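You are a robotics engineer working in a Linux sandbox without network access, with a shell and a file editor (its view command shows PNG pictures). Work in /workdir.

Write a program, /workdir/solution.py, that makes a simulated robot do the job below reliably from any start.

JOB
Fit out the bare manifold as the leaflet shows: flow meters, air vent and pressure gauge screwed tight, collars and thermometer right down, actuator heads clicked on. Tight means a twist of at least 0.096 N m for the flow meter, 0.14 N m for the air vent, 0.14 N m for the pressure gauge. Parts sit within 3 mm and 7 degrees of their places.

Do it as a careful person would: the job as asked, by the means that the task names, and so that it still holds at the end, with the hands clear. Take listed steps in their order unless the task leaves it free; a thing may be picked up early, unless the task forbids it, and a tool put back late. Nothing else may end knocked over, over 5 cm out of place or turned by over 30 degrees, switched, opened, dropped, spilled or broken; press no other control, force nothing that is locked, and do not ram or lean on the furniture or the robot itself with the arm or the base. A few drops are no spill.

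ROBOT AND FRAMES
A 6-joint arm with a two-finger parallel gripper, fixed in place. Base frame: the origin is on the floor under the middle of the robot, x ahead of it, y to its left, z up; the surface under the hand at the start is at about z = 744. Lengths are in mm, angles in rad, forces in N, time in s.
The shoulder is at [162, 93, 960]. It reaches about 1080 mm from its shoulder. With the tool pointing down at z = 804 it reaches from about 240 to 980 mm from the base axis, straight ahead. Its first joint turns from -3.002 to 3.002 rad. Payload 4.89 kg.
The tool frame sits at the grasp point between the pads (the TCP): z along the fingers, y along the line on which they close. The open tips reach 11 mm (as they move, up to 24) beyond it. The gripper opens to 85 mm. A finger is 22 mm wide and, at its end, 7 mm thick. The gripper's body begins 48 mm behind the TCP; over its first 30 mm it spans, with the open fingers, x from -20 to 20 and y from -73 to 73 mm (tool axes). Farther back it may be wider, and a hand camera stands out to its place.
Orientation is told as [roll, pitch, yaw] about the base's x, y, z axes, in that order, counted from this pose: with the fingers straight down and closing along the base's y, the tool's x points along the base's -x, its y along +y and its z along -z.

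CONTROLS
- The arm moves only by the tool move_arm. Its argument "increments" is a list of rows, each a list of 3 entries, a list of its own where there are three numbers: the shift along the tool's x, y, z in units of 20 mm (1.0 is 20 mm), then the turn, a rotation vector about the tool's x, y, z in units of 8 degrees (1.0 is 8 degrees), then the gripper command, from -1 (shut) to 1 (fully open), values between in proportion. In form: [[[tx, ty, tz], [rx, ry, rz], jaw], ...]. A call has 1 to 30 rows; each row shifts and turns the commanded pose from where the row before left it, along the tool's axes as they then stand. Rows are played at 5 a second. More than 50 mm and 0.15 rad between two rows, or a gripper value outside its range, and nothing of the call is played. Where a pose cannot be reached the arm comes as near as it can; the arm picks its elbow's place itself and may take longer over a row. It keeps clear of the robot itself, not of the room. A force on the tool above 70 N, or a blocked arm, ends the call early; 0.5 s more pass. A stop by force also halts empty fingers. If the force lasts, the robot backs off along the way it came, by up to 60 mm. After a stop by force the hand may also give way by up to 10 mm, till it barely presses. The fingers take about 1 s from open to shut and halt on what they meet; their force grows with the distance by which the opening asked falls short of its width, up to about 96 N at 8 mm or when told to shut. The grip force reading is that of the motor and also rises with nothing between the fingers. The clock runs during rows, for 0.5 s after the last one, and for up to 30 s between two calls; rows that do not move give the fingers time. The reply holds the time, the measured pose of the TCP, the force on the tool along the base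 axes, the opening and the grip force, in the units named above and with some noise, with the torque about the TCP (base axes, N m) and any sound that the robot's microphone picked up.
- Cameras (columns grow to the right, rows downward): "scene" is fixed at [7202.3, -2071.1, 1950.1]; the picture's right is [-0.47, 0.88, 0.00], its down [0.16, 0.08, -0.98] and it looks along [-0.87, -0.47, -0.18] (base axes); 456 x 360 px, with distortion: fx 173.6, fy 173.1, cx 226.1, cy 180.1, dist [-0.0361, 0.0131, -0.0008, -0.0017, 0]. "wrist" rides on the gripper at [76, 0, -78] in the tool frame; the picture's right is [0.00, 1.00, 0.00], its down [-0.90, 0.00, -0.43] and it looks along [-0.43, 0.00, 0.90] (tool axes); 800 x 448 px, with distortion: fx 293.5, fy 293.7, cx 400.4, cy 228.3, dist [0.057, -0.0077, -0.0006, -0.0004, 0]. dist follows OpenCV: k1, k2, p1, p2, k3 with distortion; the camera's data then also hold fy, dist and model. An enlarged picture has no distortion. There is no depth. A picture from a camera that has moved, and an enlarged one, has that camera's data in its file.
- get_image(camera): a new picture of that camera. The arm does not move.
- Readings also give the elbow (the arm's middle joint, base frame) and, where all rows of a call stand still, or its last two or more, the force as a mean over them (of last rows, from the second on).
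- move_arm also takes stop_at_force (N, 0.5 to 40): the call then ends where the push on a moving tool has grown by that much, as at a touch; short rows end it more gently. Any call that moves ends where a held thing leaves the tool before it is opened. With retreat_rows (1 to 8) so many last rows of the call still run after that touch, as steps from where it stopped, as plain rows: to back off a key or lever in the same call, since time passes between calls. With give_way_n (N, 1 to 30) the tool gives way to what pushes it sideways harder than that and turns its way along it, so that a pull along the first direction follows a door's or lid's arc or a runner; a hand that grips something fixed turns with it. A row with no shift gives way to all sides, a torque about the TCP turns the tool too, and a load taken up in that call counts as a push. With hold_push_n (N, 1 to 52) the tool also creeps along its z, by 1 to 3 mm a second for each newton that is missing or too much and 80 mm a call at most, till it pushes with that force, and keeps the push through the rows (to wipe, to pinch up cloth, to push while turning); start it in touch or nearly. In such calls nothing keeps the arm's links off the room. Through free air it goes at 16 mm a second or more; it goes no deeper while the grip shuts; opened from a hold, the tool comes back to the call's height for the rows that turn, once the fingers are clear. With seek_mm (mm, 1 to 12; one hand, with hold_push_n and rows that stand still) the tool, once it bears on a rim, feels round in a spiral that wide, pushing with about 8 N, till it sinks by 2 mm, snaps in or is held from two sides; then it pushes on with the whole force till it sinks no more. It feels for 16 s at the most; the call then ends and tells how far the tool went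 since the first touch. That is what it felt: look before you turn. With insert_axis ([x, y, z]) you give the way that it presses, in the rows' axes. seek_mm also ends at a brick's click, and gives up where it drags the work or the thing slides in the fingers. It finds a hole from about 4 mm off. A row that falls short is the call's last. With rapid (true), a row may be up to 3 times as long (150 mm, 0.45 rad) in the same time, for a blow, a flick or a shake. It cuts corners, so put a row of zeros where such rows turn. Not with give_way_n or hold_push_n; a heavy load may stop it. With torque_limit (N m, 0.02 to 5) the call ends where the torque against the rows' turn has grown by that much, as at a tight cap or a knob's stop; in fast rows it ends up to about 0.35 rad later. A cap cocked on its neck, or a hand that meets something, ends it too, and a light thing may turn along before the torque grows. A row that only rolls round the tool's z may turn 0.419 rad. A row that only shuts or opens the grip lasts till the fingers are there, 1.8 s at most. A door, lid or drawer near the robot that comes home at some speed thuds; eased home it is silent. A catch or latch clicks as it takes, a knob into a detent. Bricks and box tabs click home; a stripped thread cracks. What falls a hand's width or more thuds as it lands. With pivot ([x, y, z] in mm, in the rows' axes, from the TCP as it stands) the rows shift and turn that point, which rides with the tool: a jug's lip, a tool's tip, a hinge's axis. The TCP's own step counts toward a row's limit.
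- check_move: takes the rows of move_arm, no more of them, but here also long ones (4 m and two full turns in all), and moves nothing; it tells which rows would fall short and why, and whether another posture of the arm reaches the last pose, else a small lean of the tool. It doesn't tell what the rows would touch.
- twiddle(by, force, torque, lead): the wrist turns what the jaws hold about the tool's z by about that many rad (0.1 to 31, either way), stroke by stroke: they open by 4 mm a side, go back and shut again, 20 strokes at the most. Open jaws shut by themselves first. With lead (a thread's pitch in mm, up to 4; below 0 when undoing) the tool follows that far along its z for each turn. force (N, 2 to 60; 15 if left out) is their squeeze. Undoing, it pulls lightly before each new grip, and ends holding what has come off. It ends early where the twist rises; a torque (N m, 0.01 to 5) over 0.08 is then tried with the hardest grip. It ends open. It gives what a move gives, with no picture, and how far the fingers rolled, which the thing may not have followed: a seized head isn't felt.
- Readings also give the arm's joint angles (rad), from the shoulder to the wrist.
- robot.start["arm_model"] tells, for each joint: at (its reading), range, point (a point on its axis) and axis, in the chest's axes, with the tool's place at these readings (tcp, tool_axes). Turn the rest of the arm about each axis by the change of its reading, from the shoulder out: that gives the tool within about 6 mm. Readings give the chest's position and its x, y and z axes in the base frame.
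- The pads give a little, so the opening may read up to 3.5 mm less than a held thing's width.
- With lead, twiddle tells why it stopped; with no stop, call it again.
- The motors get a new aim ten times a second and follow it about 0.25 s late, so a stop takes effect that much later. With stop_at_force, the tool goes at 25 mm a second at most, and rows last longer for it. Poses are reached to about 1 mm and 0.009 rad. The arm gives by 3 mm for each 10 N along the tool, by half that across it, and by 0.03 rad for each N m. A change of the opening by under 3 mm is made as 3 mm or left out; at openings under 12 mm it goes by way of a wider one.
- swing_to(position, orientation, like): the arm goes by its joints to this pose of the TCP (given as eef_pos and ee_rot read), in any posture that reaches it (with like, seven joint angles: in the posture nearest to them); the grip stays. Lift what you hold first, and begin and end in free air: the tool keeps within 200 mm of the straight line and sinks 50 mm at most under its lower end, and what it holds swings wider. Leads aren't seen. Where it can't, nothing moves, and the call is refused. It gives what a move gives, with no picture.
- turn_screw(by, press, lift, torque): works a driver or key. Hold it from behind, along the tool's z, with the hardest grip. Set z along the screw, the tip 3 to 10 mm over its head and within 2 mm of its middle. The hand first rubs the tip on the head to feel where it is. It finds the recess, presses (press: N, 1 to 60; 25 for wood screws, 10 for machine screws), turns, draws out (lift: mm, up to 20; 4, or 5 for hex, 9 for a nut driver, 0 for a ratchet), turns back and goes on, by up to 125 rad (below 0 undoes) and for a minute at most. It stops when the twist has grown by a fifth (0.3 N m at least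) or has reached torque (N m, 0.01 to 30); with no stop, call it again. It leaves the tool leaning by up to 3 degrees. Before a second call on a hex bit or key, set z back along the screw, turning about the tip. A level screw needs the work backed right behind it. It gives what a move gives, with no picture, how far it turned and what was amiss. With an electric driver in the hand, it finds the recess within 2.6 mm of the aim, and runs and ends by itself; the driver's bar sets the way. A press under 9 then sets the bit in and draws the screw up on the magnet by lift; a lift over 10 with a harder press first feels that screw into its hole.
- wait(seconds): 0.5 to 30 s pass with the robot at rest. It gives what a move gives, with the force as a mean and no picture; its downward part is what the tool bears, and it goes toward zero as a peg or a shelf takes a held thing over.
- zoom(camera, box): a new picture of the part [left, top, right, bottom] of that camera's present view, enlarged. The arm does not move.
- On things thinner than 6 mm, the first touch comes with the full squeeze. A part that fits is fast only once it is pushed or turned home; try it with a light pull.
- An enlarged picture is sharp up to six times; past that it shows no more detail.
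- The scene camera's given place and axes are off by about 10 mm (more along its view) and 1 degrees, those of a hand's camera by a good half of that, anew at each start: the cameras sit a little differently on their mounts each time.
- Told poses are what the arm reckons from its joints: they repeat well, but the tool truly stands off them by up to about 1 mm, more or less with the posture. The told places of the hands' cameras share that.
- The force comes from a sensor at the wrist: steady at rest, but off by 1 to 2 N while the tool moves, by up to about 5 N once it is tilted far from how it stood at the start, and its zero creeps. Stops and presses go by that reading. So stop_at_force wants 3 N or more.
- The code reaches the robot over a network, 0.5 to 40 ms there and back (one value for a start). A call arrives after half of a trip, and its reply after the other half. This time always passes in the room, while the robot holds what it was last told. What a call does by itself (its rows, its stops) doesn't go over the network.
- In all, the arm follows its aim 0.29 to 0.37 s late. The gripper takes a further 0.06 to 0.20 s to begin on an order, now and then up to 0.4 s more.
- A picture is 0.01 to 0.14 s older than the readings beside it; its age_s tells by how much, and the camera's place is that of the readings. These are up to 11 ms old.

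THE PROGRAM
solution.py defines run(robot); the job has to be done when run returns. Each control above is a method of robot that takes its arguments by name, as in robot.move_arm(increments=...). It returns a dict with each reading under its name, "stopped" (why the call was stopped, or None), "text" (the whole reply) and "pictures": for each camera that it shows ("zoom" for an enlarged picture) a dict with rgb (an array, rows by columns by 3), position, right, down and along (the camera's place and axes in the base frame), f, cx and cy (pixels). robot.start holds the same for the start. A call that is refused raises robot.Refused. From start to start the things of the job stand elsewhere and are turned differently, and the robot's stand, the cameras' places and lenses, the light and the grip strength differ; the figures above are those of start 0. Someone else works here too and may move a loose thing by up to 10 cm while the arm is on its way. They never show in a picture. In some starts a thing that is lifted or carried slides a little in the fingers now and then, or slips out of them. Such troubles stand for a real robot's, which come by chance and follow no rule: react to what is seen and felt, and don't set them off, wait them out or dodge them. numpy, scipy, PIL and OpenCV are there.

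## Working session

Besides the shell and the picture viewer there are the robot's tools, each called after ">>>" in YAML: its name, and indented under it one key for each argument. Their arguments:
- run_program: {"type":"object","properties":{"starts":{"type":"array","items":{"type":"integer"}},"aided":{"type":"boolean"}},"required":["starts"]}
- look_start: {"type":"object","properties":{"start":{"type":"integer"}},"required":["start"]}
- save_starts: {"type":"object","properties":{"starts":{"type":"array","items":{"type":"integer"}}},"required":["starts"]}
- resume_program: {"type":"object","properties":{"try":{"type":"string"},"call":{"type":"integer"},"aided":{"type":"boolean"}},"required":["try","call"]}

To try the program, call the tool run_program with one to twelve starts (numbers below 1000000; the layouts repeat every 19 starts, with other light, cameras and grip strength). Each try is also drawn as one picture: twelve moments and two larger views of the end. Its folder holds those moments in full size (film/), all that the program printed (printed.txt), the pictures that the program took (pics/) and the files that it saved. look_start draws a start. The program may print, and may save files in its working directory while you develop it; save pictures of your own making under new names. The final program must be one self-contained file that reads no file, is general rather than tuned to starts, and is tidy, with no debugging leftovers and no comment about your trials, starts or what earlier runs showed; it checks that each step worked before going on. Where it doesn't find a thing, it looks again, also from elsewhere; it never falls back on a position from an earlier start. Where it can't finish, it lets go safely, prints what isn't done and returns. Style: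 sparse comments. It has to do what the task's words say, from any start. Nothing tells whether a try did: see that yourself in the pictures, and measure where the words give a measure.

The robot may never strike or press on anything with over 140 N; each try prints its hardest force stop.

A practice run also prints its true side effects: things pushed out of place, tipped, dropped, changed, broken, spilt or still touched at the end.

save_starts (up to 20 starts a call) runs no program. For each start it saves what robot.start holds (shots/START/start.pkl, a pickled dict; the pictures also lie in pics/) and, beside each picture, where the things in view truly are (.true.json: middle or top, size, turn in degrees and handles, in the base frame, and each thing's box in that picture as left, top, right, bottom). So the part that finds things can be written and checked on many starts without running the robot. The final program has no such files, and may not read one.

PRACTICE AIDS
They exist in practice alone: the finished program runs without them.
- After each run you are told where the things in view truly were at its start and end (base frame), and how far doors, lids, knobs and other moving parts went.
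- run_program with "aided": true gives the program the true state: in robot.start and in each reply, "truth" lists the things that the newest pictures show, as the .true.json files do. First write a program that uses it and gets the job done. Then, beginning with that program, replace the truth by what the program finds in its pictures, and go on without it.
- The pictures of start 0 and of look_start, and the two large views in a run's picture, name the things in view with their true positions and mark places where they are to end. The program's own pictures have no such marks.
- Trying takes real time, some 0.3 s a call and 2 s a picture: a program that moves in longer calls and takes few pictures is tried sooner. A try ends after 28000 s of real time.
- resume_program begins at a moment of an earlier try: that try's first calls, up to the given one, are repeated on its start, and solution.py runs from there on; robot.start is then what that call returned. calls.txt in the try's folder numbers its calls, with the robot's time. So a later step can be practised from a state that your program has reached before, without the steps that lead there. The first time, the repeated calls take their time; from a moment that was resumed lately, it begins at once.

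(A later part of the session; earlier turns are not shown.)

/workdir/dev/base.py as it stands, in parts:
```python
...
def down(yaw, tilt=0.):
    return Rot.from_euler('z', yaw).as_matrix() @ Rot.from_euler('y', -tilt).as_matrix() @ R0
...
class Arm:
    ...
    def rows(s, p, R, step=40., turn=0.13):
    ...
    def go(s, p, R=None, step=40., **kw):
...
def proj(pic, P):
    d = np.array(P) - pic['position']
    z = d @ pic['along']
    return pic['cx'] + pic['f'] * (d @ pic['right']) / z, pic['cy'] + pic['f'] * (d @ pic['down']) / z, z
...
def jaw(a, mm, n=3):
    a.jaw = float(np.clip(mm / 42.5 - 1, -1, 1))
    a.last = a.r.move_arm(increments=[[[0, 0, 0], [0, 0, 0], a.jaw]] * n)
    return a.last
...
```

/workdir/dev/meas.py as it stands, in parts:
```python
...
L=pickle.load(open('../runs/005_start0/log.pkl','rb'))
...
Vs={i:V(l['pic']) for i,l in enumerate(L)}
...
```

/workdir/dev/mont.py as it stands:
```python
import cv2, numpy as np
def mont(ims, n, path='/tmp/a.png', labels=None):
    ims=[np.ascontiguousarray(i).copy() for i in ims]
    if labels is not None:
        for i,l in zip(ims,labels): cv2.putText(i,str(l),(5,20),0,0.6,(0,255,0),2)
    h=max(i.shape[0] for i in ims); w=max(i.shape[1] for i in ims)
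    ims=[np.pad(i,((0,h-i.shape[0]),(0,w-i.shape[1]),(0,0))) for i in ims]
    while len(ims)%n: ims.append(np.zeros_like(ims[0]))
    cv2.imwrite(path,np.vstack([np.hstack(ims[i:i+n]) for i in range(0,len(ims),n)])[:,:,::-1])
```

View /tmp/a.png

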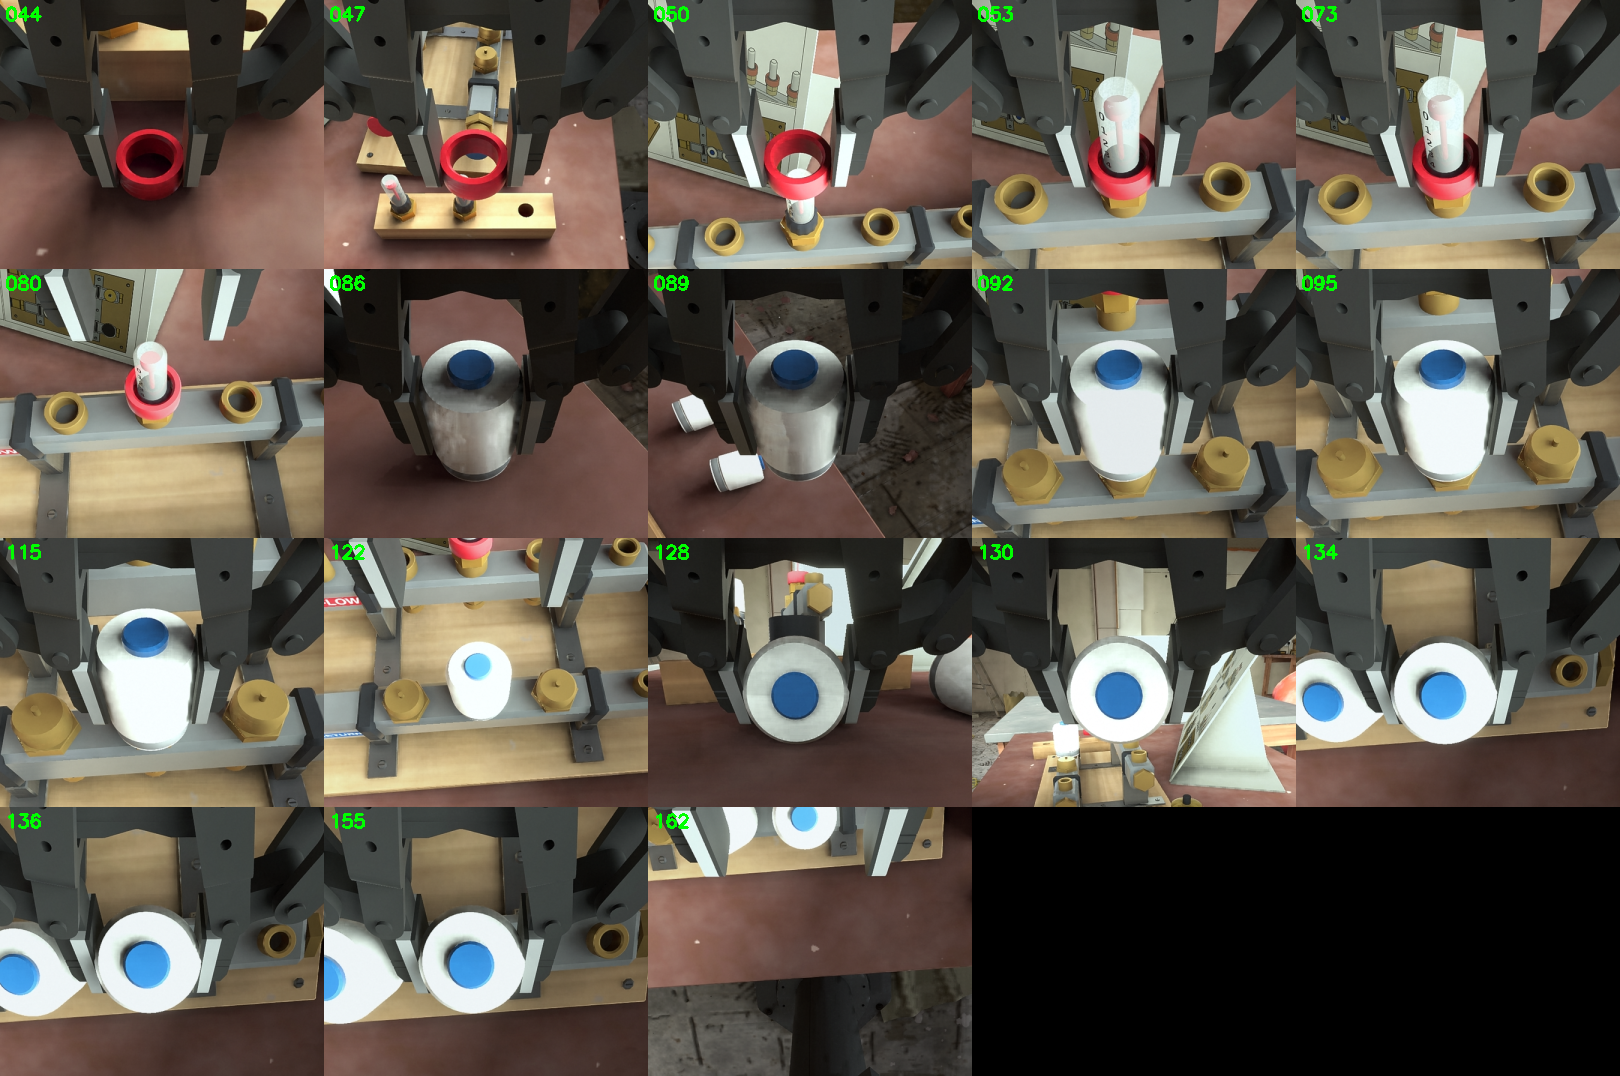

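```bash
cd /workdir && cat dev/base.py > solution.py; cat >> solution.py <<'EOF'
Z = np.array([0, 0, 1.]); d = np.radians
def run(robot):
    a = Arm(robot); log = []
    sc = robot.start['pictures']['scene']
    def shot():
        a.last = robot.wait(seconds=0.5)
        x, y, z = proj(sc, a.p - a.R[:, 2] * 90); h = 150 * sc['f'] / z; w = h * 456 / 360
        r = robot.zoom(camera='scene', box=[int(max(0, x - w)), int(max(0, y - h)), int(min(456, x + w)), int(min(360, y + h))])
        log.append(dict(pic=r['pictures']['zoom'], p=a.p, R=a.R))
    a.go([560, -150, 1000], down(0)); shot()
    a.go([560, -150, 1000], down(d(90))); shot()
    jaw(a, 35); shot()
    jaw(a, 85)
    a.go([560, -150, 1100], down(d(-45)))
    a.go([560, -150, 1100], down(d(-160), d(30))); robot.get_image(camera='wrist')
    a.go([560, -150, 1100], down(d(-45)))
    a.go([300, -450, 1000], down(d(-45)))
    for p, R in (([200, -420, 860], down(d(0), d(50))), ([170, -560, 860], down(d(-30), d(55))), ([41, -527, 770], down(d(-90), d(0))), ([41, -527, 770], down(d(-90), d(45))), ([41, -527, 770], down(d(0), d(45))), ([41, -527, 770], down(d(-180), d(45))),([41, -527, 770], down(d(-90), d(-45))), ([953, -234, 775], down(d(-20), 0)), ([953, -234, 775], down(d(-20), d(15))), ([300, -300, 860], down(d(-45), d(60))), ([0, -400, 900], down(d(-90), 0)), ([-100, -500, 900], down(d(-90), 0))):
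        r = robot.check_move(increments=a.rows(np.array(p, float), R, 50, .15)[:30]); print(p, {k: v for k, v in r.items() if k != 'truth'})
    pickle.dump(log, open('log.pkl', 'wb'))
EOF
```

```text
(no output)
```

>>> run_program:
  starts: [6]
  aided: true

```text
start 6: the program ran to its end; ended at 27 s after 27 calls; force stops 0; side effects: none; picture: runs/009_start6/film.png
truly, at the start (base frame, mm): locking collar middle [695.0, 99.0, 755.0], turned -92.0 degrees; locking collar middle [770.0, 8.0, 755.0], turned -98.0 degrees; locking collar middle [830.0, -10.0, 755.0], turned 121.0 degrees; dial thermometer middle [203.0, -389.0, 768.0], turned -110.0 degrees; flow meter middle [627.0, -6.0, 807.0], turned -132.0 degrees; actuator head middle [228.0, -478.0, 769.0], turned -173.0 degrees; flow meter middle [680.0, -53.0, 807.0], turned -132.0 degrees; actuator head middle [301.0, -523.0, 777.0], turned -138.0 degrees; flow meter middle [733.0, -100.0, 807.0], turned -132.0 degrees; actuator head middle [383.0, -551.0, 769.0], turned -38.0 degrees; air vent middle [430.0, -475.0, 806.0], turned -129.0 degrees; pressure gauge middle [370.0, -426.0, 790.0], turned -129.0 degrees; flow meter block middle [680.0, -53.0, 764.0], turned -42.0 degrees; gauge block middle [370.0, -426.0, 764.0], turned -39.0 degrees
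truly, at the end (base frame, mm): locking collar middle [695.0, 99.0, 755.0], turned -92.0 degrees; locking collar middle [770.0, 8.0, 755.0], turned -98.0 degrees; locking collar middle [830.0, -10.0, 755.0], turned 121.0 degrees; dial thermometer middle [203.0, -389.0, 768.0], turned -110.0 degrees; flow meter middle [627.0, -6.0, 807.0], turned -132.0 degrees; actuator head middle [228.0, -478.0, 769.0], turned -173.0 degrees; flow meter middle [680.0, -53.0, 807.0], turned -132.0 degrees; actuator head middle [301.0, -523.0, 777.0], turned -138.0 degrees; flow meter middle [733.0, -100.0, 807.0], turned -132.0 degrees; actuator head middle [383.0, -551.0, 769.0], turned -38.0 degrees; air vent middle [430.0, -475.0, 806.0], turned -129.0 degrees; pressure gauge middle [370.0, -426.0, 790.0], turned -129.0 degrees; gauge block middle [370.0, -426.0, 764.0], turned -39.0 degrees
 8 (row 6: the arm would meet the robot's body; short by 28.0 mm and 0.087 rad; no clear posture reaches the last pose from here; it does with the tool turned by [0.262, 0.367, 0.262] rad about the base axes)", 'would fall short': "row 6, 7, 8 (row 6: the arm would meet the robot's body; short by 28.0 mm and 0.087 rad; no clear posture reaches the last pose from here; it does with the tool turned by [0.262, 0.367, 0.262] rad about the base axes)", 'pictures': {}}
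[41, -527, 770] {'stopped': None, 'text': 'every row is in reach', 'every row is in reach': '', 'pictures': {}}
[41, -527, 770] {'stopped': None, 'text': 'every row is in reach', 'every row is in reach': '', 'pictures': {}}
[953, -234, 775] {'stopped': None, 'text': 'every row is in reach', 'every row is in reach': '', 'pictures': {}}
[953, -234, 775] {'stopped': None, 'text': 'every row is in reach', 'every row is in reach': '', 'pictures': {}}
[300, -300, 860] {'stopped': None, 'text': "would fall short: row 6, 7 (row 6: the arm would meet the robot's body; short by 29.0 mm and 0.157 rad; no clear posture reaches the last pose from here; it does with the tool turned by [0.07, 0.192, -0.157] rad about the base axes)", 'would fall short': "row 6, 7 (row 6: the arm would meet the robot's body; short by 29.0 mm and 0.157 rad; no clear posture reaches the last pose from here; it does with the tool turned by [0.07, 0.192, -0.157] rad about the base axes)", 'pictures': {}}
[0, -400, 900] {'stopped': None, 'text': "would fall short: row 6, 7 (row 6: the arm would meet the robot's body; short by 30.0 mm and 0.07 rad; no clear posture reaches the last pose from here; it does with the tool turned by [0.192, 0.192, 0.0] rad about the base axes)", 'would fall short': "row 6, 7 (row 6: the arm would meet the robot's body; short by 30.0 mm and 0.07 rad; no clear posture reaches the last pose from here; it does with the tool turned by [0.192, 0.192, 0.0] rad about the base axes)", 'pictures': {}}
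[-100, -500, 900] {'stopped': None, 'text': "would fall short: row 8, 9 (row 8: the arm would meet the robot's body; short by 40.0 mm and 0.07 rad; no clear posture reaches the last pose from here; it does with the tool turned by [0.0, 0.524, 0.0] rad about the base axes)", 'would fall short': "row 8, 9 (row 8: the arm would meet the robot's body; short by 40.0 mm and 0.07 rad; no clear posture reaches the last pose from here; it does with the tool turned by [0.0, 0.524, 0.0] rad about the base axes)", 'pictures': {}}
```

```bash
cd /workdir && cut -c1-600 runs/009_start6/printed.txt; cd dev; python3 - <<'EOF'
from meas import *
L6=pickle.load(open('../runs/009_start6/log.pkl','rb'))
out=[]
for l,ax in zip(L6,(0,1,1)):
    g=np.mgrid[-240:40:.5,-130:130:.5]
    P=l['p']+g[0][...,None]*l['R'][:,2]+g[1][...,None]*l['R'][:,ax]
    u,v,_=proj(l['pic'],P)
    im=cv2.remap(l['pic']['rgb'],u.astype('f4'),v.astype('f4'),cv2.INTER_CUBIC); im=(255*(im/255)**.6).astype(np.uint8)
    im[::40,::4]=(0,255,0); im[::4,20::40]=(0,255,0); im[480]=(255,0,0); im[:,260]=(255,0,0)
    out.append(im)
l=L[0]; v=Vs[0]; g=np.mgrid[-50:20:.125,-32.5:32.5:.125]
P=l['p']+g[0][...,None]*l['R'][:,2]+g[1][...,None]*l['R'][:,0]+42.6*l['R'][:,1]
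pic=l['pic']; K=np.array([[pic['f'],0,pic['cx']-.5],[0,pic['fy'],pic['cy']-.5],[0,0,1]])
uv=v.proj(P).astype('f4'); im=cv2.remap(cv2.undistort(pic['rgb'],K,pic['dist']),uv[...,0],uv[...,1],cv2.INTER_CUBIC)
im[::80,::4]=(0,255,0); im[::4,20::80]=(0,255,0); im[400]=(255,0,0); im[:,260]=(255,0,0)
out.append(im)
import glob
w=cv2.imread(sorted(glob.glob('../runs/009_start6/pics/*wrist.png'))[-1])[::-1,::-1,::-1]
out+= [w[:,:520],w[:,520:]]
mont(out,3)
EOF
```

```text
[200, -420, 860] {'stopped': None, 'text': "would fall short: row 7, 8 (row 7: the arm would meet the robot's body; short by 11.0 mm and 0.07 rad; no clear posture reaches the last pose from here; it does with the tool turned by [0.0, 0.262, 0.0] rad about the base axes)", 'would fall short': "row 7, 8 (row 7: the arm would meet the robot's body; short by 11.0 mm and 0.07 rad; no clear posture reaches the last pose from here; it does with the tool turned by [0.0, 0.262, 0.0] rad about the base axes)", 'pictures': {}}
[170, -560, 860] {'stopped': None, 'text': "would fall short: row 7 (row 7: the arm would meet the robot's body; short by 30.0 mm and 0.14 rad; no clear posture reaches the last pose from here; it does with the tool turned by [0.14, 0.227, 0.0] rad about the base axes)", 'would fall short': "row 7 (row 7: the arm would meet the robot's body; short by 30.0 mm and 0.14 rad; no clear posture reaches the last pose from here; it does with the tool turned by [0.14, 0.227, 0.0] rad about the base axes)", 'pictures': {}}
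[41, -527, 770] {'stopped': None, 'text': 'every row is in reach', 'every row is in reach': '', 'pictures': {}}
[41, -527, 770] {'stopped': None, 'text': "would fall short: row 7, 8 (row 7: the arm would meet the robot's body; short by 22.0 mm and 0.07 rad; no clear posture reaches the last pose from here; it does with the tool turned by [0.0, 0.192, -0.192] rad about the base axes)", 'would fall short': "row 7, 8 (row 7: the arm would meet the robot's body; short by 22.0 mm and 0.07 rad; no clear posture reaches the last pose from here; it does with the tool turned by [0.0, 0.192, -0.192] rad about the base axes)", 'pictures': {}}
[41, -527, 770] {'stopped': None, 'text': "would fall short: row 6, 7, 8 (row 6: the arm would meet the robot's body; short by 28.0 mm and 0.087 rad; no clear posture reaches the last pose from here; it does with the tool turned by [0.262, 0.367, 0.262] rad about the base axes)", 'would fall short': "row 6, 7, 8 (row 6: the arm would meet the robot's body; short by 28.0 mm and 0.087 rad; no clear posture reaches the last pose from here; it does with the tool turned by [0.262, 0.367, 0.262] rad about the base axes)", 'pictures': {}}
[41, -527, 770] {'stopped': None, 'text': 'every row is in reach', 'every row is in reach': '', 'pictures': {}}
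[41, -527, 770] {'stopped': None, 'text': 'every row is in reach', 'every row is in reach': '', 'pictures': {}}
[953, -234, 775] {'stopped': None, 'text': 'every row is in reach', 'every row is in reach': '', 'pictures': {}}
[953, -234, 775] {'stopped': None, 'text': 'every row is in reach', 'every row is in reach': '', 'pictures': {}}
[300, -300, 860] {'stopped': None, 'text': "would fall short: row 6, 7 (row 6: the arm would meet the robot's body; short by 29.0 mm and 0.157 rad; no clear posture reaches the last pose from here; it does with the tool turned by [0.07, 0.192, -0.157] rad about the base axes)", 'would fall short': "row 6, 7 (row 6: the arm would meet the robot's body; short by 29.0 mm and 0.157 rad; no clear posture reaches the last pose from here; it does with the tool turned by [0.07, 0.192, -0.157] rad about the base axes)", 'pictures': {}}
[0, -400, 900] {'stopped': None, 'text': "would fall short: row 6, 7 (row 6: the arm would meet the robot's body; short by 30.0 mm and 0.07 rad; no clear posture reaches the last pose from here; it does with the tool turned by [0.192, 0.192, 0.0] rad about the base axes)", 'would fall short': "row 6, 7 (row 6: the arm would meet the robot's body; short by 30.0 mm and 0.07 rad; no clear posture reaches the last pose from here; it does with the tool turned by [0.192, 0.192, 0.0] rad about the base axes)", 'pictures': {}}
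[-100, -500, 900] {'stopped': None, 'text': "would fall short: row 8, 9 (row 8: the arm would meet the robot's body; short by 40.0 mm and 0.07 rad; no clear posture reaches the last pose from here; it does with the tool turned by [0.0, 0.524, 0.0] rad about the base axes)", 'would fall short': "row 8, 9 (row 8: the arm would meet the robot's body; short by 40.0 mm and 0.07 rad; no clear posture reaches the last pose from here; it does with the tool turned by [0.0, 0.524, 0.0] rad about the base axes)", 'pictures': {}}
```

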